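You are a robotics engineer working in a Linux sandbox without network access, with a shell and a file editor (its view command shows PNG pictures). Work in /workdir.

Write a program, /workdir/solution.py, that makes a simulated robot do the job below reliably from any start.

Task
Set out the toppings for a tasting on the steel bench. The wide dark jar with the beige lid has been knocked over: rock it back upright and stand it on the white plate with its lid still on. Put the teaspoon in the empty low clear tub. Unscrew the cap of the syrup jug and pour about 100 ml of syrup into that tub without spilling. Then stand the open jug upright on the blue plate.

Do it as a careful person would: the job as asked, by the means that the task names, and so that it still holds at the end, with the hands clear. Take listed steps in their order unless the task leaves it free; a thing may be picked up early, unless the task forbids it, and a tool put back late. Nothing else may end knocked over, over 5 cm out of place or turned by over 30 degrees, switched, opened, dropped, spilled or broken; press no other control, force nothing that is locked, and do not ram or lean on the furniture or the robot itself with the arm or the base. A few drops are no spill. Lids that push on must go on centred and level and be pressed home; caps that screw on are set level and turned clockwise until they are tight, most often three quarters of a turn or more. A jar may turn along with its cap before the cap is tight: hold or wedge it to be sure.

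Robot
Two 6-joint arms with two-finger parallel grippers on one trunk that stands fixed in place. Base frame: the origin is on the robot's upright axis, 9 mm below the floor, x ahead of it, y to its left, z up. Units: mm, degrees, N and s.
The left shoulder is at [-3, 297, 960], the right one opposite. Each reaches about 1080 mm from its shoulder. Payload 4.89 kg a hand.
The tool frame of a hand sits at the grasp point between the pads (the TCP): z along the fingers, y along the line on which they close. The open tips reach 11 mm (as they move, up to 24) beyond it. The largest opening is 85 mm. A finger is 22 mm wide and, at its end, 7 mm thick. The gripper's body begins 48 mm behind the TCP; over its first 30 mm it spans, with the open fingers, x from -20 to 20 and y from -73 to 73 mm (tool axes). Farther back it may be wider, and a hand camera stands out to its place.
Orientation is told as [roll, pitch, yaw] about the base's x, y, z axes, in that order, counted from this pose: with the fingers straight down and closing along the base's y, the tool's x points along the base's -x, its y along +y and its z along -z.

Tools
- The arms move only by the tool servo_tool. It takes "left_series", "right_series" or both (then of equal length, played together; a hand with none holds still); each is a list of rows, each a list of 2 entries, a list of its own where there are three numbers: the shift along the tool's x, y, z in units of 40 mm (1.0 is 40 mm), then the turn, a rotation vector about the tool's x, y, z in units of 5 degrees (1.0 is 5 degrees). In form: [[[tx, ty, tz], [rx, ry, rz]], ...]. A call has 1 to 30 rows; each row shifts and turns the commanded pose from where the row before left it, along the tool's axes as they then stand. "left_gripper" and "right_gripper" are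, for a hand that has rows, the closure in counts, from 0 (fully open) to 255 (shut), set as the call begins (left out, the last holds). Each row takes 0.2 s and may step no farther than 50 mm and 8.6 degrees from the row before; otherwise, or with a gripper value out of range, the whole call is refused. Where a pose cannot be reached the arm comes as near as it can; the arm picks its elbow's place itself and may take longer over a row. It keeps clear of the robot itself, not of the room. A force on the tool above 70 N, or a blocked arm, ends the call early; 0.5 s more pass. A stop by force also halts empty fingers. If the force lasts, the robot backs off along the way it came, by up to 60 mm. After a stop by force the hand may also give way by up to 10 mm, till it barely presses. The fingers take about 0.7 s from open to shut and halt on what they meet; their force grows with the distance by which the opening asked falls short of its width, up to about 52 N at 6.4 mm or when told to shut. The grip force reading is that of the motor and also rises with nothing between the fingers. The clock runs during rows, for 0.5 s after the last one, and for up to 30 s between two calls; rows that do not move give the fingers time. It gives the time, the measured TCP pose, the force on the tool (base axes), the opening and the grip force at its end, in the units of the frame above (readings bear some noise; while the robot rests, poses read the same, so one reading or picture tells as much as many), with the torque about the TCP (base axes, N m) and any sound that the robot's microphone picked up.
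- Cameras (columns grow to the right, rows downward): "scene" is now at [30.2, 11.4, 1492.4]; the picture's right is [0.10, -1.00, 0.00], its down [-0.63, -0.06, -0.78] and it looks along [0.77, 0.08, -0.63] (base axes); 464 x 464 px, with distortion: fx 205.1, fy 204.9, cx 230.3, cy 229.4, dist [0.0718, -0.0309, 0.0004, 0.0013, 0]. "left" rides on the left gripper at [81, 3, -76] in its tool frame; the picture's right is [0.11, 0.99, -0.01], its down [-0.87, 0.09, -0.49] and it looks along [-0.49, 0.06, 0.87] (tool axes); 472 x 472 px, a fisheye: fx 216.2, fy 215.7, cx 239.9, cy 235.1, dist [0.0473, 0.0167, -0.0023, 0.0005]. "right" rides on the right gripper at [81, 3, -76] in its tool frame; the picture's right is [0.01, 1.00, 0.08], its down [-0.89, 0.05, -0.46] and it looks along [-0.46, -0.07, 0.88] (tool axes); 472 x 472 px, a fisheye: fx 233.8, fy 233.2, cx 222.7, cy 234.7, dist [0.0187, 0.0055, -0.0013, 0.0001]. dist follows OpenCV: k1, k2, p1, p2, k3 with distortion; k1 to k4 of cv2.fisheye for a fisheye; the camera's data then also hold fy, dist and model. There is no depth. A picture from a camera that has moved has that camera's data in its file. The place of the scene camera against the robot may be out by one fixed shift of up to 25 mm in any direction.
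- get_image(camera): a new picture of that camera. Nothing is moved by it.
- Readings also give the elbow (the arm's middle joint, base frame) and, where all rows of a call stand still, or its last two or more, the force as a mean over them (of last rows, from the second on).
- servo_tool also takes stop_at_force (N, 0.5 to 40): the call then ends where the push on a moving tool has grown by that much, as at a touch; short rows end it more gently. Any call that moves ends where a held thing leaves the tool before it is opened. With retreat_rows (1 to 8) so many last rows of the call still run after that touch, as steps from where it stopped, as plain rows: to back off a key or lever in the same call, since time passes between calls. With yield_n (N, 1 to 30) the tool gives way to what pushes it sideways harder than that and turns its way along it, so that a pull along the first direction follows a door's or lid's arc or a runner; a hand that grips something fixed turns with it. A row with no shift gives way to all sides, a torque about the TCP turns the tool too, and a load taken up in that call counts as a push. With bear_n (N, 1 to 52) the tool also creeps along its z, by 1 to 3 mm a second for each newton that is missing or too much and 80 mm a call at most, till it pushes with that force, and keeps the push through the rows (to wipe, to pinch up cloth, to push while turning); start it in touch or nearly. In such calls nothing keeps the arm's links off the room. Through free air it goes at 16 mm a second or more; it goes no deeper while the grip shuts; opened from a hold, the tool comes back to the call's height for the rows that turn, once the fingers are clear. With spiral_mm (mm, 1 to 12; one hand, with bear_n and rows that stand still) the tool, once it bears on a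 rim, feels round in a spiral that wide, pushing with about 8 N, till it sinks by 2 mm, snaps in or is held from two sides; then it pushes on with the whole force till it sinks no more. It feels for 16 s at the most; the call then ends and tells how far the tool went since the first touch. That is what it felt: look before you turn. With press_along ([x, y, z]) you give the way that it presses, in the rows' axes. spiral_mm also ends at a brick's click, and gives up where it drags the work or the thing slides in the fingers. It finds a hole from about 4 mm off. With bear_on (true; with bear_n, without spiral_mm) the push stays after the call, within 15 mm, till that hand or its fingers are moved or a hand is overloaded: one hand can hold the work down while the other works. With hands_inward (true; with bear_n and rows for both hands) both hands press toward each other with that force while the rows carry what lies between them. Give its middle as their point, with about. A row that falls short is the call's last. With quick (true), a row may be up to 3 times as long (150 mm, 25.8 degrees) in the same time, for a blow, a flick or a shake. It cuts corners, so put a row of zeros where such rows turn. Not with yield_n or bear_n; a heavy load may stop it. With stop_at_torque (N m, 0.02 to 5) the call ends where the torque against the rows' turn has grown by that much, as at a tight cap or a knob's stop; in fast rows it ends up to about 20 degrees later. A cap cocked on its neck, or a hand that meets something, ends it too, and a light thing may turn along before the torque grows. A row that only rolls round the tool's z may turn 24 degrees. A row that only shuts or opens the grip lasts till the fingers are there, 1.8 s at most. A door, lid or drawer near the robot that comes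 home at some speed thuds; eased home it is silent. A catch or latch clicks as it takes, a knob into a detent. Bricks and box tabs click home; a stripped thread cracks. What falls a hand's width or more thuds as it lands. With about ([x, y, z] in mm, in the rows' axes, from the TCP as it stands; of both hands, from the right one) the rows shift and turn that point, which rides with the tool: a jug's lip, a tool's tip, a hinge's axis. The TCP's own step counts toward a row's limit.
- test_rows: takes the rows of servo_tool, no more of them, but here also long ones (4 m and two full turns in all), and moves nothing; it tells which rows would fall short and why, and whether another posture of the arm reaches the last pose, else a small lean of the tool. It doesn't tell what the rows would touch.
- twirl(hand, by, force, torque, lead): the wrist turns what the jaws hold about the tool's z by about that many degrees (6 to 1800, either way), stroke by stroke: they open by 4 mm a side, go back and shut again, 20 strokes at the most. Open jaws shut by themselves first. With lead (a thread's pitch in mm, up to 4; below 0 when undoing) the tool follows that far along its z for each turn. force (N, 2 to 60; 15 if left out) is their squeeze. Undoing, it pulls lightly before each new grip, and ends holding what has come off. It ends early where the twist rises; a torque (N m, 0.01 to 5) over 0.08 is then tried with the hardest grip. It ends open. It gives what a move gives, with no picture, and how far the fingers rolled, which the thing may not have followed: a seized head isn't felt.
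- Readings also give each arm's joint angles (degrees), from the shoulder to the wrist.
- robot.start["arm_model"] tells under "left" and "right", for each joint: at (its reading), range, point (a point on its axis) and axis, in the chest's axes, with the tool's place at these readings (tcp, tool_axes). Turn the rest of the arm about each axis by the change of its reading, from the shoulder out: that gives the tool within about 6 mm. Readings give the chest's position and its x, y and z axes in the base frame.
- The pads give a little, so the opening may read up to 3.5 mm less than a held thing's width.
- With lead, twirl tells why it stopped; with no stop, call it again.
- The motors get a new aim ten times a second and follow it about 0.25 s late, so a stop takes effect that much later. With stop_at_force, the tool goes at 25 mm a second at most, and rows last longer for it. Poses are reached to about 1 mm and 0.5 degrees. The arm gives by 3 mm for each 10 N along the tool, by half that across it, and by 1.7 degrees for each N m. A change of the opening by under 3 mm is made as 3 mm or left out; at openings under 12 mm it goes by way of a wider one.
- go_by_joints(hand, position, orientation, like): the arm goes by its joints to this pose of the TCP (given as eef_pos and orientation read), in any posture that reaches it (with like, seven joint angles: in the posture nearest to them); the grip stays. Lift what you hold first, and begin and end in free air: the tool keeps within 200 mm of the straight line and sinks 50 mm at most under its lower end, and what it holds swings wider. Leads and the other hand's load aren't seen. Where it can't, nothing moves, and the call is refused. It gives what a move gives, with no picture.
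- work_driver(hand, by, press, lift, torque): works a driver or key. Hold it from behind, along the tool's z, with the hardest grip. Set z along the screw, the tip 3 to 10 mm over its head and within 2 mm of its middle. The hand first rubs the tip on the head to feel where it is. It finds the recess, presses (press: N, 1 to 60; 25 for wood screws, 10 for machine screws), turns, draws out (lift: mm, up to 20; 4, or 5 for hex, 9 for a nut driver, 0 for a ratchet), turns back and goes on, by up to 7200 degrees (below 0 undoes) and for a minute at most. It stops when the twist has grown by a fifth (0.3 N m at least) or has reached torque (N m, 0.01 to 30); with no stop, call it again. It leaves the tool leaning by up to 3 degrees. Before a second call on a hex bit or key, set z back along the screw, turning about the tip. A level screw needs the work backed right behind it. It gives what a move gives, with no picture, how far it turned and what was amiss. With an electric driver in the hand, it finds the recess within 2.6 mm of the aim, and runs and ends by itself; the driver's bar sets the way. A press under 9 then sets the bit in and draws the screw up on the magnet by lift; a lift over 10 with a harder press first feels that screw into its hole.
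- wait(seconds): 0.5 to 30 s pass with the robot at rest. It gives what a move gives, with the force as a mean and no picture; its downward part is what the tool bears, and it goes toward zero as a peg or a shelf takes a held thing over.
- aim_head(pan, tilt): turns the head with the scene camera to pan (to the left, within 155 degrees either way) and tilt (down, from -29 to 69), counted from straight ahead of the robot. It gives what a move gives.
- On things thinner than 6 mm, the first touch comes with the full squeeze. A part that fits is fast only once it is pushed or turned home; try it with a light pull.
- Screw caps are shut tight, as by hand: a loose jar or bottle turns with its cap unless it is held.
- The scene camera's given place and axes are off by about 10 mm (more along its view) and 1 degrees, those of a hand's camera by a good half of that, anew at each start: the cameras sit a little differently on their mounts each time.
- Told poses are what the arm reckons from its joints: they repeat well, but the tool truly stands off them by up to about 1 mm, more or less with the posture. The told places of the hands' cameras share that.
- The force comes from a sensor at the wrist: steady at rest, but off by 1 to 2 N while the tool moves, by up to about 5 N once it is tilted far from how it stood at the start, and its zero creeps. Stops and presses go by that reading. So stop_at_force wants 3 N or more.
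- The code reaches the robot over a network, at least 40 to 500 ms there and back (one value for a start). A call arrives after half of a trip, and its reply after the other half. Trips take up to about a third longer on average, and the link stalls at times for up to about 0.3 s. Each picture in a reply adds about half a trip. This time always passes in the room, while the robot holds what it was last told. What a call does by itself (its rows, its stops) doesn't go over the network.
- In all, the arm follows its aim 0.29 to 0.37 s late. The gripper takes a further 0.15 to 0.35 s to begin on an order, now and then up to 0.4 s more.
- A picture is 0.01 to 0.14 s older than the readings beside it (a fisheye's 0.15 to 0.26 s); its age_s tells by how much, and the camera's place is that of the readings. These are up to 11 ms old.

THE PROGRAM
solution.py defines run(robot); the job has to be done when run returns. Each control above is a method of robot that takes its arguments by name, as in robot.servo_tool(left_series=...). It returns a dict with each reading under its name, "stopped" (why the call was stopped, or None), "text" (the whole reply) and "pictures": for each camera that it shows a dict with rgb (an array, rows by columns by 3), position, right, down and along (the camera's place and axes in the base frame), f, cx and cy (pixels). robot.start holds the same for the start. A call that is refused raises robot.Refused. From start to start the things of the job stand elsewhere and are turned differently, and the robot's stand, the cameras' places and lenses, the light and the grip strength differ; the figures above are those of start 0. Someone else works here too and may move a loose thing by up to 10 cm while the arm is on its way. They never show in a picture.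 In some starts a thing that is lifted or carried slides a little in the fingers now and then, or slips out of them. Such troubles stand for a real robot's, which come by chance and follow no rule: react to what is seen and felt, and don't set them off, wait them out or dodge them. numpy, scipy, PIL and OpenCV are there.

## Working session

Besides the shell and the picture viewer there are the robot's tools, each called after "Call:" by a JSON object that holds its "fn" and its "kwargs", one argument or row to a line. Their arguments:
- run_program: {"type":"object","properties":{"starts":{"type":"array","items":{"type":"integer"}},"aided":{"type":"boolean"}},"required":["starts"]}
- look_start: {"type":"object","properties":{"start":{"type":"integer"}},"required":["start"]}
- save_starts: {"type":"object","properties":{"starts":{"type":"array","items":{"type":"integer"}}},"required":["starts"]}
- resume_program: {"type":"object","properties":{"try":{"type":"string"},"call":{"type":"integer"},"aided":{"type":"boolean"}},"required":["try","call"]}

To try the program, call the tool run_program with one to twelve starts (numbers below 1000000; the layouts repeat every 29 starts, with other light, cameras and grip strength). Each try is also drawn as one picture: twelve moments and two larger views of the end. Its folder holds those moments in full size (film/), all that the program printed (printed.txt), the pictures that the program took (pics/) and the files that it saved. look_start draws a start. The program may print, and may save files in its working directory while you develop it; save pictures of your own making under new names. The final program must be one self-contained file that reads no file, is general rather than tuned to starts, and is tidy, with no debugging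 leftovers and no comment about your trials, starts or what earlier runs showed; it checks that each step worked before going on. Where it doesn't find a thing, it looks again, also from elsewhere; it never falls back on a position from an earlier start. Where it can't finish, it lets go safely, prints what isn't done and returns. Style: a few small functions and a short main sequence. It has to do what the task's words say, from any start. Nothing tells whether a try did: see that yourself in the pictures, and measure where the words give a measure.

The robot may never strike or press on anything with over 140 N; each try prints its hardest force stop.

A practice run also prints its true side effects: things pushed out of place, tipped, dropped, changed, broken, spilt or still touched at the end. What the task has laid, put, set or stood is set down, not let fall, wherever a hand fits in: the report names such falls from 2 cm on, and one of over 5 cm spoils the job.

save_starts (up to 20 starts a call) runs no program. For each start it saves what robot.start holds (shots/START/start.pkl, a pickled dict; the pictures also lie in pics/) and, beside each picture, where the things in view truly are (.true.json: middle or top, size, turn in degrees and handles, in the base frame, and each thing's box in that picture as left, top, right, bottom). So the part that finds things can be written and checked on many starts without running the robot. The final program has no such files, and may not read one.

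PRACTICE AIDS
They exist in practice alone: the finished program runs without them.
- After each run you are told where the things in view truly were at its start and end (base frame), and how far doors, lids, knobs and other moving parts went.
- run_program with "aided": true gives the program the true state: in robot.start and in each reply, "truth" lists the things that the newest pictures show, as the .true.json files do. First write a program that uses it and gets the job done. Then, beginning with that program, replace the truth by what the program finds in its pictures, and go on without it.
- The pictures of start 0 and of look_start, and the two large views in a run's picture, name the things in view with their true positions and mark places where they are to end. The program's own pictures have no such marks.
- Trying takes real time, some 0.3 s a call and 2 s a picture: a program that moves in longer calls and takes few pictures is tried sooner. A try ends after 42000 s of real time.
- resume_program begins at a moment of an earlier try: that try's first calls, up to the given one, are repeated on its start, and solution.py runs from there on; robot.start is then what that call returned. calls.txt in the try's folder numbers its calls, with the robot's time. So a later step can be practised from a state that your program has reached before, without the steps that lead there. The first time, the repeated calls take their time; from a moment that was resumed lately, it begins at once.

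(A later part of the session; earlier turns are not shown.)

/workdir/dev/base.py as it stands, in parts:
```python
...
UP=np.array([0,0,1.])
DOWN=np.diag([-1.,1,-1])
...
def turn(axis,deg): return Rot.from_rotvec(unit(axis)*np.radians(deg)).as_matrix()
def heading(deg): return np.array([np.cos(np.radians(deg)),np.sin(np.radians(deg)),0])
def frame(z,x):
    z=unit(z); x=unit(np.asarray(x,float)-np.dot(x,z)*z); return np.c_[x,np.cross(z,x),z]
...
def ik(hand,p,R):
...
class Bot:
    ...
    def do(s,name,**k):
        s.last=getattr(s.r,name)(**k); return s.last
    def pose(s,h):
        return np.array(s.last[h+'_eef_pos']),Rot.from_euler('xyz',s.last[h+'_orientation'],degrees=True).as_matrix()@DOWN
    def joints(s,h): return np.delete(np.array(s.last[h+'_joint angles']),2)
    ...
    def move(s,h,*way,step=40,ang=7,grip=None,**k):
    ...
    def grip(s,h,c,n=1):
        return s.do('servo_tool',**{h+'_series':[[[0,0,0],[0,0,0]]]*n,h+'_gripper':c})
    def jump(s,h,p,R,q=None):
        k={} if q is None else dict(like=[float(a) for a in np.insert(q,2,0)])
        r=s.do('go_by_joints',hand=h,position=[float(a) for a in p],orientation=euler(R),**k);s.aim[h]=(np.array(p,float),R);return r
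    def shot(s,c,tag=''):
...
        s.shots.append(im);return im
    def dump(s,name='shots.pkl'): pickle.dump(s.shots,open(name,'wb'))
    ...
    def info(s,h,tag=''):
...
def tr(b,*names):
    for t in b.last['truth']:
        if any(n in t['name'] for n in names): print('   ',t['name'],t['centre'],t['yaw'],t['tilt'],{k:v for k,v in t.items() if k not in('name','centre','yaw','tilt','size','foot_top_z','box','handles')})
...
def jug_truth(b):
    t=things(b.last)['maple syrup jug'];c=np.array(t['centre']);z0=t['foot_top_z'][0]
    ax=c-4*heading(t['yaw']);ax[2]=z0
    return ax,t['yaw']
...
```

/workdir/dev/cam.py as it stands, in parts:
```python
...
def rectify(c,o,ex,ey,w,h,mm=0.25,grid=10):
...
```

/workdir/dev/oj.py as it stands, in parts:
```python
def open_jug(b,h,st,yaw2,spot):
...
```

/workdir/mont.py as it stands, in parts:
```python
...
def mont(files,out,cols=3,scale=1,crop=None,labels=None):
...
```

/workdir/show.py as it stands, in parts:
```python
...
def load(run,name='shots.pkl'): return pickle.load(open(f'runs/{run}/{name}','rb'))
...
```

```bash
cd /workdir && ls && cat dev/base.py && cat dev/oj.py && cat dev/e12.py && cat runs/018_start21/calls.txt
```

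```text
dev
last.sh
mont.py
pics
runs
shots
show.py
solution.py
start0
t2.py
t_kin.py
tmp
truth.py
import numpy as np, cv2, pickle, time
from scipy.spatial.transform import Rotation as Rot
np.set_printoptions(precision=2,suppress=True,linewidth=160)
UP=np.array([0,0,1.])
DOWN=np.diag([-1.,1,-1])
def unit(v): v=np.asarray(v,float); return v/np.linalg.norm(v)
def turn(axis,deg): return Rot.from_rotvec(unit(axis)*np.radians(deg)).as_matrix()
def heading(deg): return np.array([np.cos(np.radians(deg)),np.sin(np.radians(deg)),0])
def frame(z,x):
    z=unit(z); x=unit(np.asarray(x,float)-np.dot(x,z)*z); return np.c_[x,np.cross(z,x),z]
LIM=np.array([[-170,170],[-95,112],[2,164],[-66,273],[-170,170],[-175,175]],float)
RZERO=np.array([[-1,0,0],[0,0,-1],[0,-1,0.]])
MIR=np.diag([1.,-1,1])
def fk(hand,q):
    R1=turn(UP,-q[0]);Y=[0,1,0]
    phi=q[1]+q[2]-q[3]
    e=turn(Y,q[1])@[0,0,425];w1=e+turn(Y,q[1]+q[2])@[0,0,392];w2=w1+turn(Y,phi)@[100,0,0]
    R=R1@turn(Y,phi)@turn([1,0,0],q[4])@turn(Y,q[5])@RZERO
    p=np.array([60,420,960])+R1@(w2+[0,-134,0])+242*R[:,2]
    return (p,R) if hand=='left' else (MIR@p,MIR@R@MIR)
def ik(hand,p,R):
    if hand=='right': p,R=MIR@p,MIR@R@MIR
    w=p-242*R[:,2]-[60,420,960]
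    r=np.hypot(w[0],w[1])
    if r<135: return []
    q1=-np.degrees(np.arctan2(w[1],w[0])+np.arcsin(134/r))
    R1=turn(UP,-q1);w=R1.T@w
    a,b,c=Rot.from_matrix(R1.T@R@RZERO.T).as_euler('YXY',degrees=True)
    out=[]
    for phi,q5,q6 in ((a,b,c),(a+180,-b,c+180)):
        u,z=w[0]-100*np.cos(np.radians(phi)),w[2]+100*np.sin(np.radians(phi))
        c3=(u*u+z*z-425**2-392**2)/(2*425*392)
        if abs(c3)>1: continue
        q3=np.arccos(c3);q2=np.degrees(np.arctan2(u,z)-np.arctan2(392*np.sin(q3),425+392*c3));q3=np.degrees(q3)
        q=np.array([q1,q2,q3,(q2+q3-phi+76)%360-76,q5,(q6+180)%360-180])
        if (q>=LIM[:,0]).all() and (q<=LIM[:,1]).all(): out.append(q)
    return out
def euler(R): return [float(a) for a in Rot.from_matrix(R@DOWN).as_euler('xyz',degrees=True)]
class Bot:
    def __init__(s,robot):
        s.r=robot;s.last=robot.start;s.shots=[];s.aim={h:s.pose(h) for h in('left','right')}
    def do(s,name,**k):
        s.last=getattr(s.r,name)(**k); return s.last
    def pose(s,h):
        return np.array(s.last[h+'_eef_pos']),Rot.from_euler('xyz',s.last[h+'_orientation'],degrees=True).as_matrix()@DOWN
    def joints(s,h): return np.delete(np.array(s.last[h+'_joint angles']),2)
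    def rows(s,h,way,step=40,ang=7):
        p,R=s.aim[h];rows=[]
        for p1,R1 in way:
            rv=Rot.from_matrix(R.T@R1).as_rotvec(degrees=True)
            n=max(1,int(np.ceil(max(np.linalg.norm(p1-p)/step,np.linalg.norm(rv)/ang))))
            d=(p1-p)/n;dR=Rot.from_rotvec(rv/n,degrees=True).as_matrix()
            for i in range(n):
                rows.append([(R.T@d/40).tolist(),(rv/n/5).tolist()]);R=R@dR
            p=np.array(p1,float)
        return rows
    def move(s,h,*way,step=40,ang=7,grip=None,**k):
        rows=s.rows(h,way,step,ang)
        if grip is not None:k[h+'_gripper']=grip
        for i in range(0,len(rows),30):
            r=s.do('servo_tool',**{h+'_series':rows[i:i+30]},**k)
            for kk in r:
                if 'reach' in kk or 'short' in kk or 'clear' in kk: print('NOTE',kk,str(r[kk])[:200])
            if r['stopped']: print('STOPPED',r['stopped'][:100]);break
        s.aim[h]=s.pose(h) if r['stopped'] or any('out of reach' in k for k in r) else (np.array(way[-1][0],float),way[-1][1])
        return r
    def sync(s,h): s.aim[h]=s.pose(h)
    def grip(s,h,c,n=1):
        return s.do('servo_tool',**{h+'_series':[[[0,0,0],[0,0,0]]]*n,h+'_gripper':c})
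    def jump(s,h,p,R,q=None):
        k={} if q is None else dict(like=[float(a) for a in np.insert(q,2,0)])
        r=s.do('go_by_joints',hand=h,position=[float(a) for a in p],orientation=euler(R),**k);s.aim[h]=(np.array(p,float),R);return r
    def shot(s,c,tag=''):
        r=s.r.get_image(camera=c);im=dict(r['pictures'][c]);im['cam']=c;im['tag']=tag;im['truth']=r.get('truth')
        for h in('left','right'): im[h+'_pose']=s.pose(h)
        s.shots.append(im);return im
    def dump(s,name='shots.pkl'): pickle.dump(s.shots,open(name,'wb'))
    def cam_in_tool(s,h):
        c=s.r.get_image(camera=h)['pictures'][h];st=s.last
        p=np.array(st[h+'_eef_pos']);R=Rot.from_euler('xyz',st[h+'_orientation'],degrees=True).as_matrix()@DOWN
        return R.T@(c['position']-p)
    def info(s,h,tag=''):
        l=s.last;print(tag,h,'t',l['time_s'],l[h+'_eef_pos'],l[h+'_orientation'],'F',l[h+'_force'],'T',l[h+'_wrist_torque'],'open',l[h+'_opening'],'gf',l[h+'_grasp_force'],(l['stopped'] or '')[:60])
def things(r):
    return {t['name']:t for t in r['truth']}
def tr(b,*names):
    for t in b.last['truth']:
        if any(n in t['name'] for n in names): print('   ',t['name'],t['centre'],t['yaw'],t['tilt'],{k:v for k,v in t.items() if k not in('name','centre','yaw','tilt','size','foot_top_z','box','handles')})
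def note(b):
    print('   ',[l for l in b.last['text'].split('\n') if not any(l.startswith(k) for k in('time_s','left_e','right_e','left_o','right_o','left_f','right_f','left_w','right_w','left_g','right_g','left_j','right_j','chest','head','left joints','right joints'))])
ZERO=[[0,0,0],[0,0,0]]
def jug_truth(b):
    t=things(b.last)['maple syrup jug'];c=np.array(t['centre']);z0=t['foot_top_z'][0]
    ax=c-4*heading(t['yaw']);ax[2]=z0
    return ax,t['yaw']
def pitched(az,pitch,top=True):
    z=np.cos(np.radians(pitch))*heading(az)-np.sin(np.radians(pitch))*UP
    x=np.sin(np.radians(pitch))*heading(az)+np.cos(np.radians(pitch))*UP
    return frame(z,x if top else -x)
def open_jug(b,h,st,yaw2,spot):
    ax,yaw=jug_truth(b);z0=ax[2];st=np.r_[st,z0];spot=np.r_[spot,z0+30]
    b.move('left',(np.array([400,450,1250]),DOWN))
    dy=(yaw2-yaw+180)%360-180
    a=(yaw+dy/2+90)%180-90-dy/2
    R=turn(UP,a)@DOWN;cap=ax+[0,0,216]
    b.move(h,(np.r_[b.pose(h)[0][:2],1200],DOWN),(cap+[0,0,50],R),(cap,R),step=30)
    b.grip(h,255);c2=st+[0,0,216]
    b.move(h,(cap+[0,0,10],R),*[(cap+(c2-cap)*t+[0,0,10],turn(UP,a+dy*t)@DOWN) for t in(.5,1)],step=20)
    print('RES weight',b.do('wait',seconds=1)['right_mean force'])
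    a+=dy;b.move(h,(c2,turn(UP,a)@DOWN),step=5)
    b.move(h,(c2-[0,0,10],turn(UP,a)@DOWN),(c2-[0,0,10],turn(UP,a+25)@DOWN),(c2,turn(UP,a+25)@DOWN),step=4,ang=3);a+=25
    for k in range(2):
        b.grip(h,90);c=c2+[0,0,2*k]
        b.move(h,*[(c,turn(UP,t)@DOWN) for t in np.linspace(a,-100,6)],ang=20)
        b.grip(h,255);b.move(h,*[(c+[0,0,(t+100)/100],turn(UP,t)@DOWN) for t in np.linspace(-100,110,6)],ang=15);a=110
        tr(b,'jug')
    R=turn(UP,a)@DOWN
    b.move(h,(c2+[0,0,40],R),(spot+[0,0,230],R),(spot+[0,0,15],R));b.move(h,(spot-[0,0,12],R),step=3,stop_at_force=4)
    b.grip(h,60);b.move(h,(spot+[0,0,300],R),grip=0);tr(b,'jug');b.shot('scene');b.do('wait',seconds=.5)
def run(robot):
    b=Bot(robot);h='right'
    open_jug(b,h,[730,-170],100,[715,-40])
    ax,yaw=jug_truth(b);r=heading(yaw);t=heading(yaw-90)
    print(ax,yaw)
    def hook(ang): return frame(t,-np.sin(np.radians(ang))*r+np.cos(np.radians(ang))*UP)
    R=hook(0);p=ax+35*r+[0,0,168]-t*90
    pre=p-t*60+[0,0,100]
    q=ik(h,pre,R);print(q)
    b.move(h,(np.array([550,-250,1200]),DOWN))
    b.jump(h,pre,R,q[-1]);b.info(h);print(b.joints(h))
    b.move(h,(p-[0,0,80],R));b.shot(h,'side')
    R=hook(42)
    b.move(h,(p,R));b.shot(h,'42');b.shot('scene');b.grip(h,170);b.info(h);b.shot(h,'42')
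    b.dump()
1 2.8 s servo_tool
2 6.5 s servo_tool
3 9.1 s servo_tool
4 13.4 s servo_tool
5 15.3 s wait
6 16.6 s servo_tool
7 20.6 s servo_tool
8 22.1 s servo_tool
9 24.3 s servo_tool
10 26.4 s servo_tool
11 30.6 s servo_tool
12 32.2 s servo_tool
13 36.3 s servo_tool
14 38.5 s servo_tool
15 42.6 s servo_tool
16 45.8 s servo_tool
17 47.2 s servo_tool
18 48.9 s servo_tool
19 51.5 s servo_tool
20 51.9 s get_image
21 53.4 s wait
22 57.6 s servo_tool
23 62.3 s go_by_joints
24 64.3 s servo_tool
25 64.7 s get_image
26 67.1 s servo_tool
27 67.4 s get_image
28 67.9 s get_image
29 70.0 s servo_tool
30 70.5 s get_image
```

```bash
cd /workdir && cat dev/cam.py show.py mont.py truth.py last.sh && python3 show.py 018_start21 "[0,1,2,4]" 2 1.3 && ls dev runs
```

```text
def project(c,P):
    d=np.asarray(P,float)-c['position']
    x,y,z=d@c['right'],d@c['down'],d@c['along']
    k=c['dist']
    if c['model']=='fisheye':
        r=np.hypot(x,y)+1e-9;t=np.arctan2(r,z);t2=t*t
        s=t*(1+t2*(k[0]+t2*(k[1]+t2*(k[2]+t2*k[3]))))/r
        u,v=x*s,y*s
    else:
        z=np.maximum(z,1e-3);x,y=x/z,y/z;r2=x*x+y*y
        s=1+r2*(k[0]+r2*(k[1]+r2*k[4]))
        u,v=x*s+2*k[2]*x*y+k[3]*(r2+2*x*x),y*s+k[2]*(r2+2*y*y)+2*k[3]*x*y
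    return np.stack([u*c['f']+c['cx'],v*c['fy']+c['cy']],-1)
def rays(c,uv):
    uv=np.asarray(uv,float);K=np.array([[c['f'],0,c['cx']],[0,c['fy'],c['cy']],[0,0,1]])
    if c['model']=='fisheye':
        x,y=(uv[...,0]-c['cx'])/c['f'],(uv[...,1]-c['cy'])/c['fy'];r=np.hypot(x,y)+1e-12;t=r.copy();k=c['dist']
        for i in range(8):
            t2=t*t;t=r/(1+t2*(k[0]+t2*(k[1]+t2*(k[2]+t2*k[3]))))
        d=np.stack([x/r*np.sin(t),y/r*np.sin(t),np.cos(t)],-1)
    else:
        n=cv2.undistortPoints(uv.reshape(-1,1,2),K,np.array(c['dist'])).reshape(uv.shape)
        d=np.concatenate([n,np.ones(n.shape[:-1]+(1,))],-1);d/=np.linalg.norm(d,axis=-1,keepdims=True)
    return d@np.array([c['right'],c['down'],c['along']])
def rectify(c,o,ex,ey,w,h,mm=0.25,grid=10):
    a,b=np.meshgrid(np.arange(-w,w,mm),np.arange(-h,h,mm))
    uv=project(c,np.asarray(o,float)+a[...,None]*np.asarray(ex,float)+b[...,None]*np.asarray(ey,float)).astype(np.float32)
    im=cv2.remap(np.ascontiguousarray(c['rgb'][...,::-1]),uv[...,0],uv[...,1],cv2.INTER_CUBIC)
    if grid:
        for x in np.arange(-(w//grid)*grid,w,grid):
            for y in np.arange(-(h//grid)*grid,h,grid):
                cv2.circle(im,(int((x+w)/mm),int((y+h)/mm)),2 if x%50==0 and y%50==0 else 1,(0,0,255) if x==0 or y==0 else (0,255,255),-1)
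    return im
import pickle,sys,cv2,numpy as np
from mont import mont
def load(run,name='shots.pkl'): return pickle.load(open(f'runs/{run}/{name}','rb'))
def bgr(s): return np.ascontiguousarray(s['rgb'][...,::-1])
if __name__=='__main__':
    S=load(sys.argv[1]); idx=eval(sys.argv[2]) if len(sys.argv)>2 else range(len(S))
    cols=int(sys.argv[3]) if len(sys.argv)>3 else 3; sc=float(sys.argv[4]) if len(sys.argv)>4 else 1
    crop=eval(sys.argv[5]) if len(sys.argv)>5 else None
    mont([bgr(S[i]) for i in idx],'tmp/m.png',cols,sc,crop,labels=[f"{i} {S[i].get('tag','')}" for i in idx])
import cv2,sys,numpy as np
def mont(files,out,cols=3,scale=1,crop=None,labels=None):
    ims=[]
    for i,f in enumerate(files):
        im=cv2.imread(f) if isinstance(f,str) else f
        if crop: im=im[crop[1]:crop[3],crop[0]:crop[2]]
        im=cv2.resize(im,None,fx=scale,fy=scale,interpolation=cv2.INTER_CUBIC)
        if labels: cv2.putText(im,str(labels[i]),(5,20),0,0.7,(0,0,255),2)
        ims.append(im)
    h=max(i.shape[0] for i in ims);w=max(i.shape[1] for i in ims)
    rows=(len(ims)+cols-1)//cols
    M=np.zeros((rows*h,cols*w,3),np.uint8)
    for i,im in enumerate(ims):
        M[i//cols*h:i//cols*h+im.shape[0],i%cols*w:i%cols*w+im.shape[1]]=im
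    cv2.imwrite(out,M)
import json,glob,pickle,os
import numpy as np
def truth(s):
    out={}
    for c in ['scene','left','right']:
        for t in json.load(open(f'shots/{s}/pics/000_{c}.true.json'))['things']:
            out[(t['name'],tuple(t['centre']))]=t
    return list(out.values())
def starts():
    return sorted(int(x) for x in os.listdir('shots'))
if __name__=='__main__':
    for s in starts():
        d=pickle.load(open(f'shots/{s}/start.pkl','rb'))
        print(s,'L',d['left_eef_pos'],'R',d['right_eef_pos'],d['head pan, tilt'])
        for t in sorted(truth(s),key=lambda t:t['name']):
            print('   ',t['name'],t['centre'],t['size'],t['yaw'],t['tilt'],t['foot_top_z'],t.get('handles',''))
#!/bin/bash
# usage: last.sh N pattern
for d in $(ls -d /workdir/runs/* | tail -$1); do echo -n "$(basename $d): "; grep -h -E "${2:-RES}" $d/printed.txt | cut -c1-${3:-260}; done
dev:
base.py
cam.py
e1.py
e10.py
e11.py
e12.py
e2.py
e3.py
e4.py
e5.py
e6.py
e7.py
e8.py
e9.py
oj.py

runs:
002_start1
004_start15
005_start15
006_start15
007_start15
008_start15
009_start21
010_start0
010_start12
010_start13
010_start14
010_start16
010_start21
010_start4
010_start9
011_start13
011_start16
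011_start21
012_start13
013_start13
014_start13
015_start13
016_start13
017_start0
018_start21
```

View /workdir/tmp/m.png

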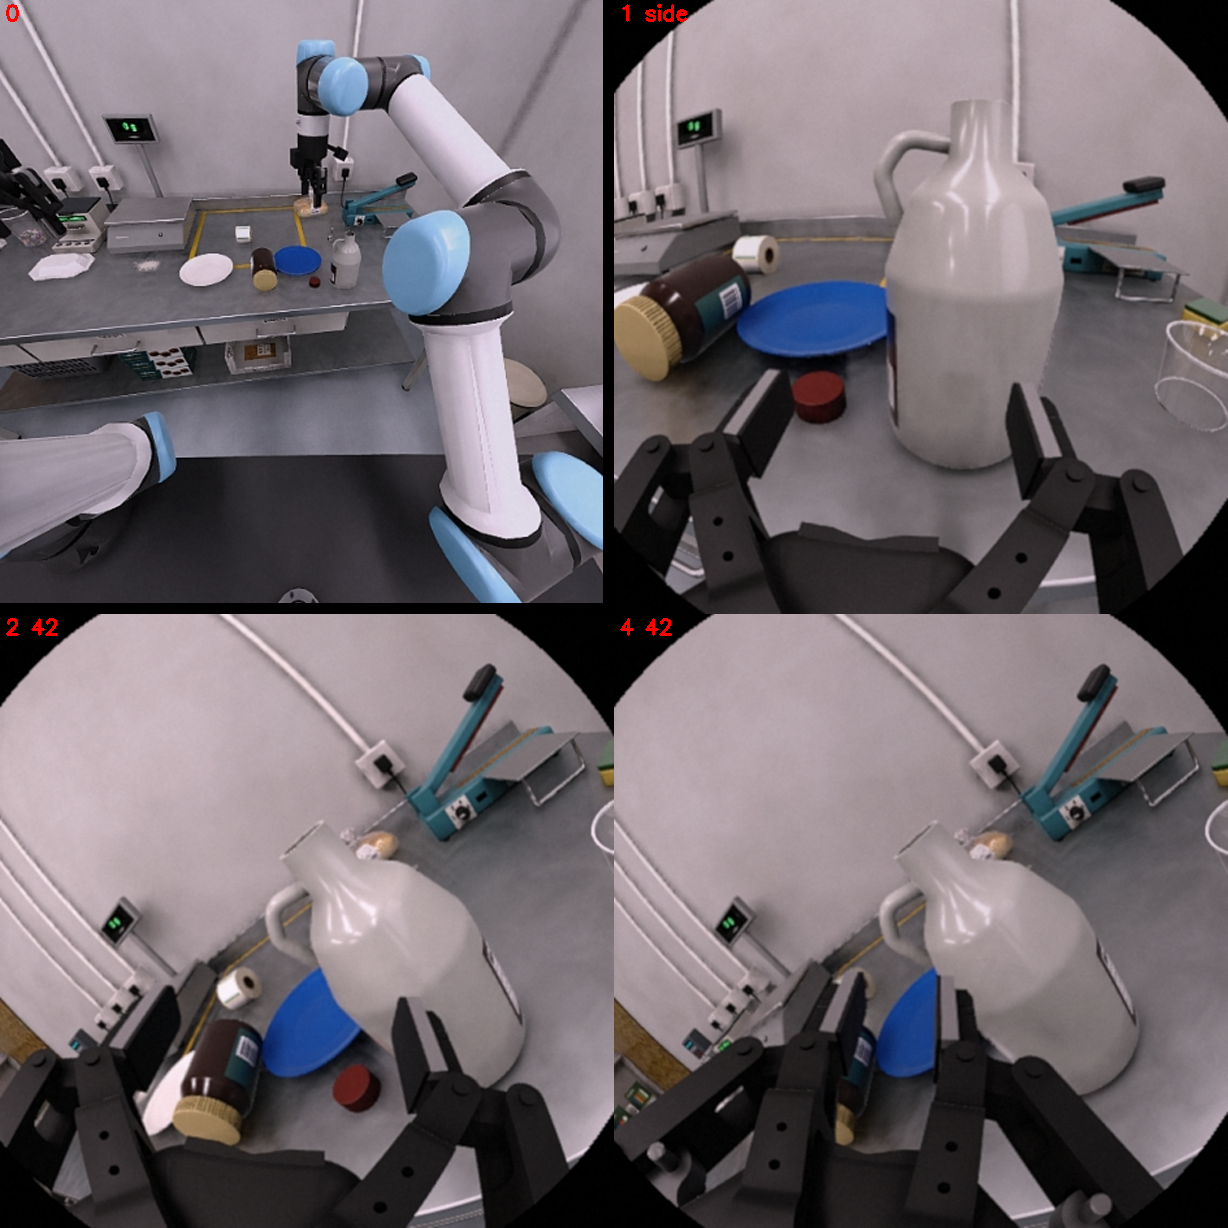

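```bash
cd /workdir && cat > tmp/t1.py <<'E'
import sys; sys.path.insert(0,'.')
exec(open('dev/base.py').read()); exec(open('dev/cam.py').read())
from show import *
S=load('018_start21')
print([ (t['name'],t['centre'],t['yaw'],t['size'],t.get('handles')) for t in S[1]['truth'] if 'jug' in t['name']])
ax=np.array([729.7,-171.9,844]);r=heading(100)
ims=[rectify(S[i],ax+[0,0,170]+20*r,-r,-UP,50,50,mm=0.2) for i in (1,2)]
mont(ims,'tmp/m.png',2)
E
python3 tmp/t1.py; cat runs/018_start21/printed.txt | tail -20
```

```text
[('maple syrup jug', [729.0, -168.0, 947.0], 100.0, [108.0, 98.0, 205.0], None), ('jug cap', [718.0, -65.0, 854.0], -173.0, [41.0, 41.0, 20.0], None)]
RES weight [-0.64, -0.2, -11.61]
    maple syrup jug [729.0, -167.0, 947.0] 100.0 0 {}
    jug cap [730.0, -170.0, 1045.0] -25.0 0 {}
    maple syrup jug [729.0, -167.0, 947.0] 100.0 0 {}
    jug cap [730.0, -170.0, 1046.0] -175.0 0 {}
STOPPED stopped in row 3 (right hand): the force on the tool changed by as much as was asked; the commanded 
    maple syrup jug [729.0, -168.0, 947.0] 100.0 0 {}
    jug cap [718.0, -65.0, 854.0] -173.0 0 {}
[ 729.69 -171.94  844.  ] 100.0
[array([ 15.23,  -3.78, 119.82,  26.04, -95.23,   0.  ])]
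solution.py:130: UserWarning: Gimbal lock detected. Setting third angle to zero since it is not possible to uniquely determine all angles.
  b.jump(h,pre,R,q[-1]);b.info(h);print(b.joints(h))
 right t 62.3 [576.2, -163.2, 1111.7] [153.5, 89.8, -16.5] F [-1.0, 0.3, -3.7] T [0.2, -0.53, -0.09] open 85.1 gf 0.1 
[ 15.2  -3.7 119.9  26.4 -95.2  -0.1]
 right t 70.0 [634.5, -153.3, 1011.8] [-90.1, 47.9, 99.9] F [-0.5, 0.0, -5.0] T [0.22, -0.72, -0.06] open 28.8 gf 0.0 
```

View /workdir/tmp/m.png

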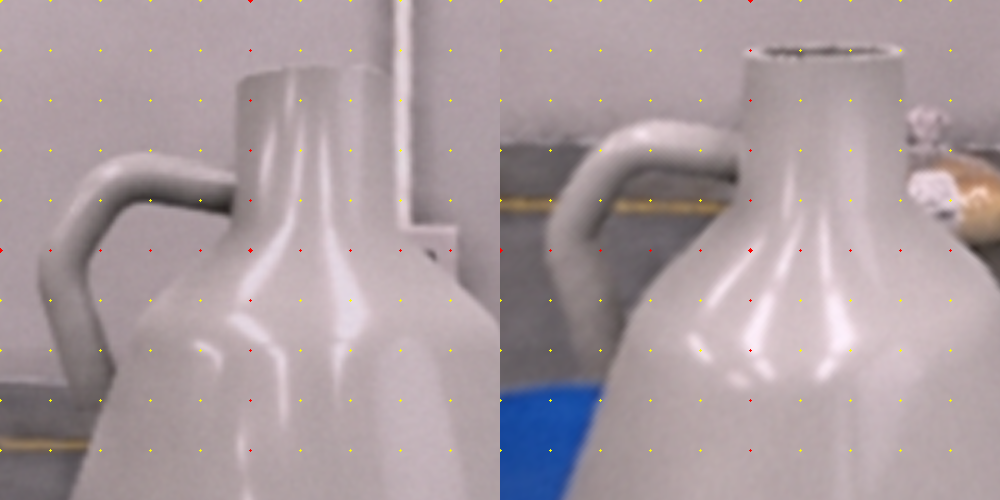

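```bash
cd /workdir && cat > dev/e13.py <<'E'
def run(robot):
    b=Bot(robot);h='right'
    b.do('wait',seconds=.5) if False else None
    b.last=robot.wait(seconds=.5);b.aim={k:b.pose(k) for k in('left','right')}
    b.shot('scene');b.do('wait',seconds=.5)
    ax=np.array([729.7,-171.5,844]);yaw=100;r=heading(yaw);t=heading(yaw-90)
    def hook(ang): return frame(t,-np.sin(np.radians(ang))*r+np.cos(np.radians(ang))*UP)
    phi=48;n=np.cos(np.radians(phi))*r+np.sin(np.radians(phi))*UP
    R=hook(phi);p=ax+32.5*r+168*UP+17.9*n
    b.move(h,(p-t*40,R));b.info(h,'pre');b.shot(h,'pre')
    b.move(h,(p-t*20,R),step=4);b.info(h,'20');tr(b,'syrup')
    b.move(h,(p-t*8,R),step=4);b.info(h,'8');tr(b,'syrup');b.shot(h,'in')
    b.grip(h,255);b.info(h,'shut');tr(b,'syrup');b.shot(h,'shut')
    p=p-t*8+[0,0,60]
    b.move(h,(p,R),step=10);b.info(h,'lift');tr(b,'syrup');b.shot(h,'lift')
    for a in (20,40,60,70,80):
        b.move(h,(p,hook(phi+a)),ang=3);b.do('wait',seconds=1);b.info(h,a);tr(b,'syrup');b.shot(h,a)
    b.shot('scene')
    b.move(h,(p,hook(phi)),ang=5);b.info(h,'back');tr(b,'syrup');b.shot(h,'back')
    b.dump()
E
cat dev/base.py dev/e13.py > solution.py
```

```text
(no output)
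```

Call:
{"fn": "resume_program", "kwargs": {
  "try": "018_start21",
  "call": 30,
  "aided": true
}}

```text
start 21: the program ran to its end; ended at 113 s after 30 calls; force stops 0; side effects: none; picture: runs/019_start21/film.png
truly, at the start (base frame, mm): hazelnut spread jar middle [758.0, 125.0, 890.0], turned -80.0 degrees; side plate middle [791.0, 351.0, 854.0], turned -163.0 degrees; maple syrup jug middle [715.0, -246.0, 947.0], turned -148.0 degrees; portion tub middle [777.0, -395.0, 874.0], turned -111.0 degrees; side plate middle [848.0, 1.0, 854.0], turned -80.0 degrees; teaspoon middle [1061.0, -160.0, 851.0], turned 169.0 degrees; jug cap middle [718.0, -244.0, 1042.0], turned -148.0 degrees
truly, at the end (base frame, mm): hazelnut spread jar middle [758.0, 125.0, 890.0], turned -80.0 degrees; side plate middle [791.0, 351.0, 854.0], turned -163.0 degrees; maple syrup jug middle [746.0, -158.0, 947.0], turned 89.0 degrees; portion tub middle [777.0, -395.0, 874.0], turned -111.0 degrees; side plate middle [848.0, 1.0, 854.0], turned -80.0 degrees; teaspoon middle [1061.0, -160.0, 851.0], turned 169.0 degrees; jug cap middle [718.0, -65.0, 854.0], turned -173.0 degrees; jar lid middle [689.0, 113.0, 890.0], turned -80.0 degrees; sample drawer middle [756.0, 100.0, 720.0], slid to 0.0 (shut 0.0, open 360.0)
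truly, parts that move: sample drawer slides from 0 (shut) to 360 (open) mm: 0 at the start, 0 to 0 on the way, 0 at the end
pre right t 75.3 [683.4, -134.6, 1024.9] [-89.9, 42.2, 100.0] F [-0.9, -0.2, -4.4] T [0.19, -0.65, -0.03] open 28.8 gf 0.2 
20 right t 78.0 [701.9, -130.8, 1025.8] [-90.0, 42.3, 99.9] F [-3.4, 0.6, -1.5] T [0.21, -0.48, -0.08] open 28.1 gf 0.0 
    maple syrup jug [733.0, -168.0, 947.0] 98.0 0 {}
8 right t 79.5 [713.6, -128.7, 1025.7] [-89.6, 42.4, 100.1] F [-3.5, 0.4, -2.2] T [0.04, -0.43, -0.21] open 28.8 gf 0.1 
    maple syrup jug [742.0, -168.0, 947.0] 95.0 0 {}
shut right t 81.8 [714.5, -128.7, 1025.2] [-89.8, 41.9, 100.0] F [-0.5, 0.1, -4.3] T [0.22, -0.61, -0.06] open 0.0 gf 16.5 
    maple syrup jug [746.0, -158.0, 947.0] 89.0 0 {}
lift right t 84.5 [714.5, -128.8, 1084.8] [-89.8, 41.9, 100.0] F [-0.5, -0.9, -4.9] T [0.22, -0.7, 0.04] open 0.0 gf 16.2 
    maple syrup jug [746.0, -158.0, 947.0] 89.0 0 {}
20 right t 89.3 [714.5, -128.8, 1084.7] [-89.9, 22.1, 99.9] F [-0.8, 0.8, -4.5] T [0.2, -0.63, -0.18] open 0.0 gf 16.0 
    maple syrup jug [746.0, -158.0, 947.0] 89.0 0 {}
40 right t 94.1 [714.5, -128.8, 1084.7] [-89.8, 2.1, 99.8] F [-0.9, -0.1, -4.5] T [0.21, -0.63, -0.06] open 0.0 gf 16.5 
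    maple syrup jug [746.0, -158.0, 947.0] 89.0 0 {}
60 right t 98.9 [714.4, -128.8, 1084.6] [-89.8, -18.1, 99.7] F [-1.0, -0.6, -3.9] T [0.21, -0.56, 0.02] open 0.0 gf 16.3 
    maple syrup jug [746.0, -158.0, 947.0] 89.0 0 {}
70 right t 103.0 [714.4, -129.2, 1085.3] [-90.0, -28.1, 100.2] F [-0.1, 0.1, -4.2] T [0.19, -0.58, -0.08] open 0.0 gf 15.8 
    maple syrup jug [746.0, -158.0, 947.0] 89.0 0 {}
80 right t 107.2 [714.3, -129.1, 1085.0] [-90.2, -37.9, 100.3] F [-1.3, 0.0, -4.4] T [0.21, -0.64, -0.08] open 0.0 gf 15.9 
    maple syrup jug [746.0, -158.0, 947.0] 89.0 0 {}
back right t 112.3 [714.4, -129.1, 1085.0] [-89.9, 42.1, 100.1] F [-0.6, 0.2, -4.0] T [0.19, -0.59, -0.08] open 0.0 gf 16.3 
    maple syrup jug [746.0, -158.0, 947.0] 89.0 0 {}
```

```bash
cd /workdir && python3 show.py 019_start21 "[1,2,3]" 3 2 "(120,170,360,420)"
```

```text
(no output)
```

View /workdir/tmp/m.png

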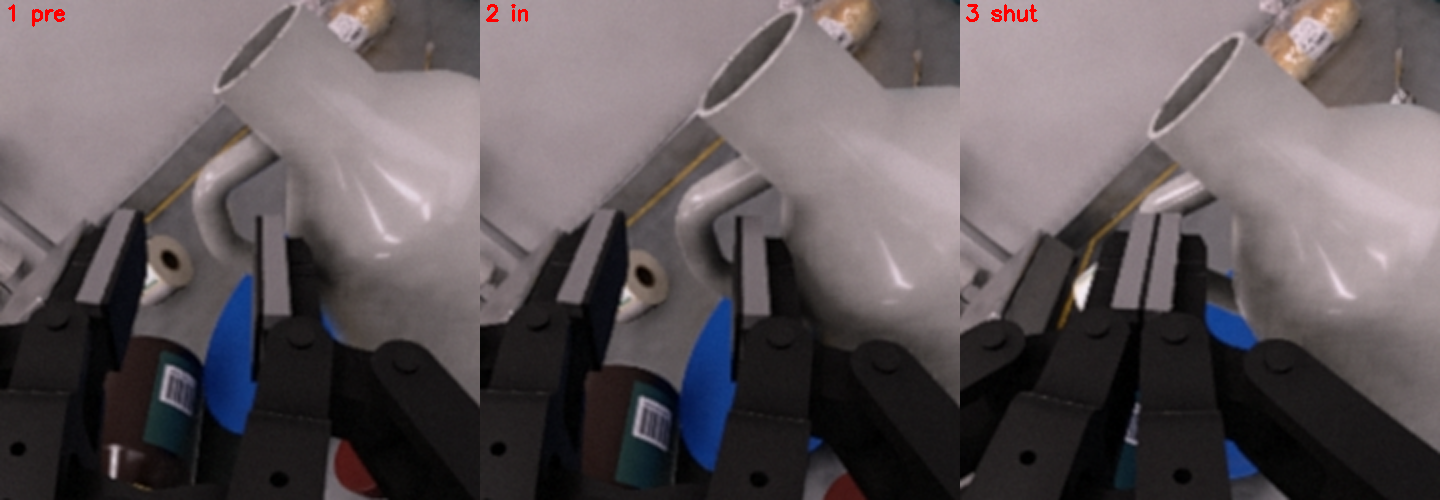

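```bash
cd /workdir && cat > dev/e14.py <<'E'
def run(robot):
    b=Bot(robot);h='right'
    open_jug(b,h,[730,-170],10,[715,-40])
    ax,yaw=jug_truth(b);t=heading(yaw)
    print(ax,yaw)
    R=frame(t,UP);p=ax+[0,0,190]-t*8
    pre=p-t*120+[0,0,50]
    q=ik(h,pre,R);print(q)
    b.move(h,(np.array([550,-250,1200]),DOWN))
    b.jump(h,pre,R,q[-1]);b.info(h);print(b.joints(h))
    b.move(h,(p-t*60,R),(p,R),step=20);b.shot(h,'in');b.grip(h,255);b.info(h,'shut');tr(b,'syrup')
    p=p+[0,0,30]
    b.move(h,(p,R),step=10);b.info(h,'lift');tr(b,'syrup');b.shot(h,'lift')
    for a in (20,40,60,70,80):
        b.move(h,(p,turn(t,a)@R),ang=3);b.do('wait',seconds=1);b.info(h,a);tr(b,'syrup');b.shot(h,a)
    b.shot('scene')
    b.move(h,(p,R),ang=5);b.info(h,'back');tr(b,'syrup');b.shot(h,'back')
    b.dump()
E
cat dev/base.py dev/oj.py dev/e14.py > solution.py
```

```text
(no output)
```

Call:
{"fn": "run_program", "kwargs": {
  "starts": [21],
  "aided": true
}}

```text
start 21: the program ran to its end; ended at 103 s after 46 calls; force stops 0; side effects: none; picture: runs/020_start21/film.png
truly, at the start (base frame, mm): hazelnut spread jar middle [758.0, 125.0, 890.0], turned -80.0 degrees; side plate middle [791.0, 351.0, 854.0], turned -163.0 degrees; maple syrup jug middle [715.0, -246.0, 947.0], turned -148.0 degrees; portion tub middle [777.0, -395.0, 874.0], turned -111.0 degrees; side plate middle [848.0, 1.0, 854.0], turned -80.0 degrees; teaspoon middle [1061.0, -160.0, 851.0], turned 169.0 degrees; jug cap middle [718.0, -244.0, 1042.0], turned -148.0 degrees
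truly, at the end (base frame, mm): hazelnut spread jar middle [758.0, 125.0, 890.0], turned -80.0 degrees; side plate middle [791.0, 351.0, 854.0], turned -163.0 degrees; maple syrup jug middle [728.0, -134.0, 947.0], turned 10.0 degrees; portion tub middle [777.0, -395.0, 874.0], turned -111.0 degrees; side plate middle [848.0, 1.0, 854.0], turned -80.0 degrees; teaspoon middle [1061.0, -160.0, 851.0], turned 169.0 degrees; jug cap middle [722.0, -41.0, 854.0], turned 96.0 degrees; jar lid middle [689.0, 113.0, 890.0], turned -80.0 degrees; sample drawer middle [756.0, 100.0, 720.0], slid to 0.0 (shut 0.0, open 360.0)
truly, parts that move: sample drawer slides from 0 (shut) to 360 (open) mm: 0 at the start, 0 to 0 on the way, 0 at the end
RES weight [0.19, -1.3, -11.76]
    maple syrup jug [735.0, -169.0, 947.0] 12.0 0 {}
    jug cap [731.0, -170.0, 1045.0] -115.0 0 {}
    maple syrup jug [735.0, -169.0, 947.0] 12.0 0 {}
    jug cap [731.0, -170.0, 1046.0] 95.0 0 {}
STOPPED stopped in row 5 (right hand): the force on the tool changed by as much as was asked; the commanded 
    maple syrup jug [734.0, -172.0, 947.0] 11.0 0 {}
    jug cap [722.0, -41.0, 854.0] 96.0 0 {}
[ 730.07 -172.76  844.  ] 11.0
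[array([  7.69,  -1.19, 122.03,  30.83, -86.69,   0.  ])]
solution.py:129: UserWarning: Gimbal lock detected. Setting third angle to zero since it is not possible to uniquely determine all angles.
  b.jump(h,pre,R,q[-1]);b.info(h);print(b.joints(h))
 right t 68.3 [604.5, -197.7, 1083.6] [-19.5, 90.0, 171.7] F [-0.8, 0.2, -4.2] T [0.23, -0.59, -0.09] open 85.1 gf 0.1 
[  7.4  -1.3 122.1  30.7 -86.2   0. ]
shut right t 73.2 [721.7, -174.8, 1033.9] [-62.7, 89.9, 128.5] F [-0.9, -2.2, -3.7] T [0.29, -0.57, -0.09] open 32.4 gf 19.4 
    maple syrup jug [734.0, -172.0, 947.0] 11.0 0 {}
lift right t 74.7 [721.8, -174.8, 1063.4] [-9.0, 89.7, -177.8] F [-1.0, -0.3, -16.0] T [0.23, -0.58, -0.02] open 32.4 gf 19.8 
    maple syrup jug [735.0, -172.0, 976.0] 11.0 0 {}
20 right t 79.5 [722.2, -174.2, 1063.3] [-89.9, 70.0, 101.1] F [-0.7, -0.4, -15.2] T [-0.26, -0.51, -0.02] open 32.4 gf 20.1 
    maple syrup jug [730.0, -144.0, 980.0] 11.0 18 {}
STOPPED stopped in row 7 (right hand): the held thing left the tool; the commanded pose is now the measured 
40 right t 84.0 [721.9, -174.3, 1064.8] [-90.0, 50.9, 101.1] F [-0.7, 0.4, -4.5] T [0.24, -0.64, -0.1] open 0.0 gf 12.4 
    maple syrup jug [728.0, -134.0, 947.0] 10.0 0 {}
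60 right t 88.7 [722.0, -174.4, 1063.5] [-90.1, 30.1, 100.9] F [-1.0, -0.1, -4.0] T [0.2, -0.57, -0.07] open 0.0 gf 12.2 
    maple syrup jug [728.0, -134.0, 947.0] 10.0 0 {}
70 right t 92.8 [721.9, -174.3, 1063.7] [-90.0, 20.0, 101.0] F [-1.2, 0.7, -3.8] T [0.21, -0.55, -0.19] open 0.0 gf 12.6 
    maple syrup jug [728.0, -134.0, 947.0] 10.0 0 {}
80 right t 97.0 [721.9, -174.3, 1063.6] [-90.2, 9.9, 100.9] F [-0.7, -0.4, -4.3] T [0.23, -0.6, 0.01] open 0.0 gf 12.0 
    maple syrup jug [728.0, -134.0, 947.0] 10.0 0 {}
back right t 102.4 [721.8, -174.5, 1063.8] [-69.6, 89.9, 121.5] F [-1.0, -0.1, -4.6] T [0.23, -0.66, -0.07] open 0.0 gf 12.5 
    maple syrup jug [728.0, -134.0, 947.0] 10.0 0 {}
```

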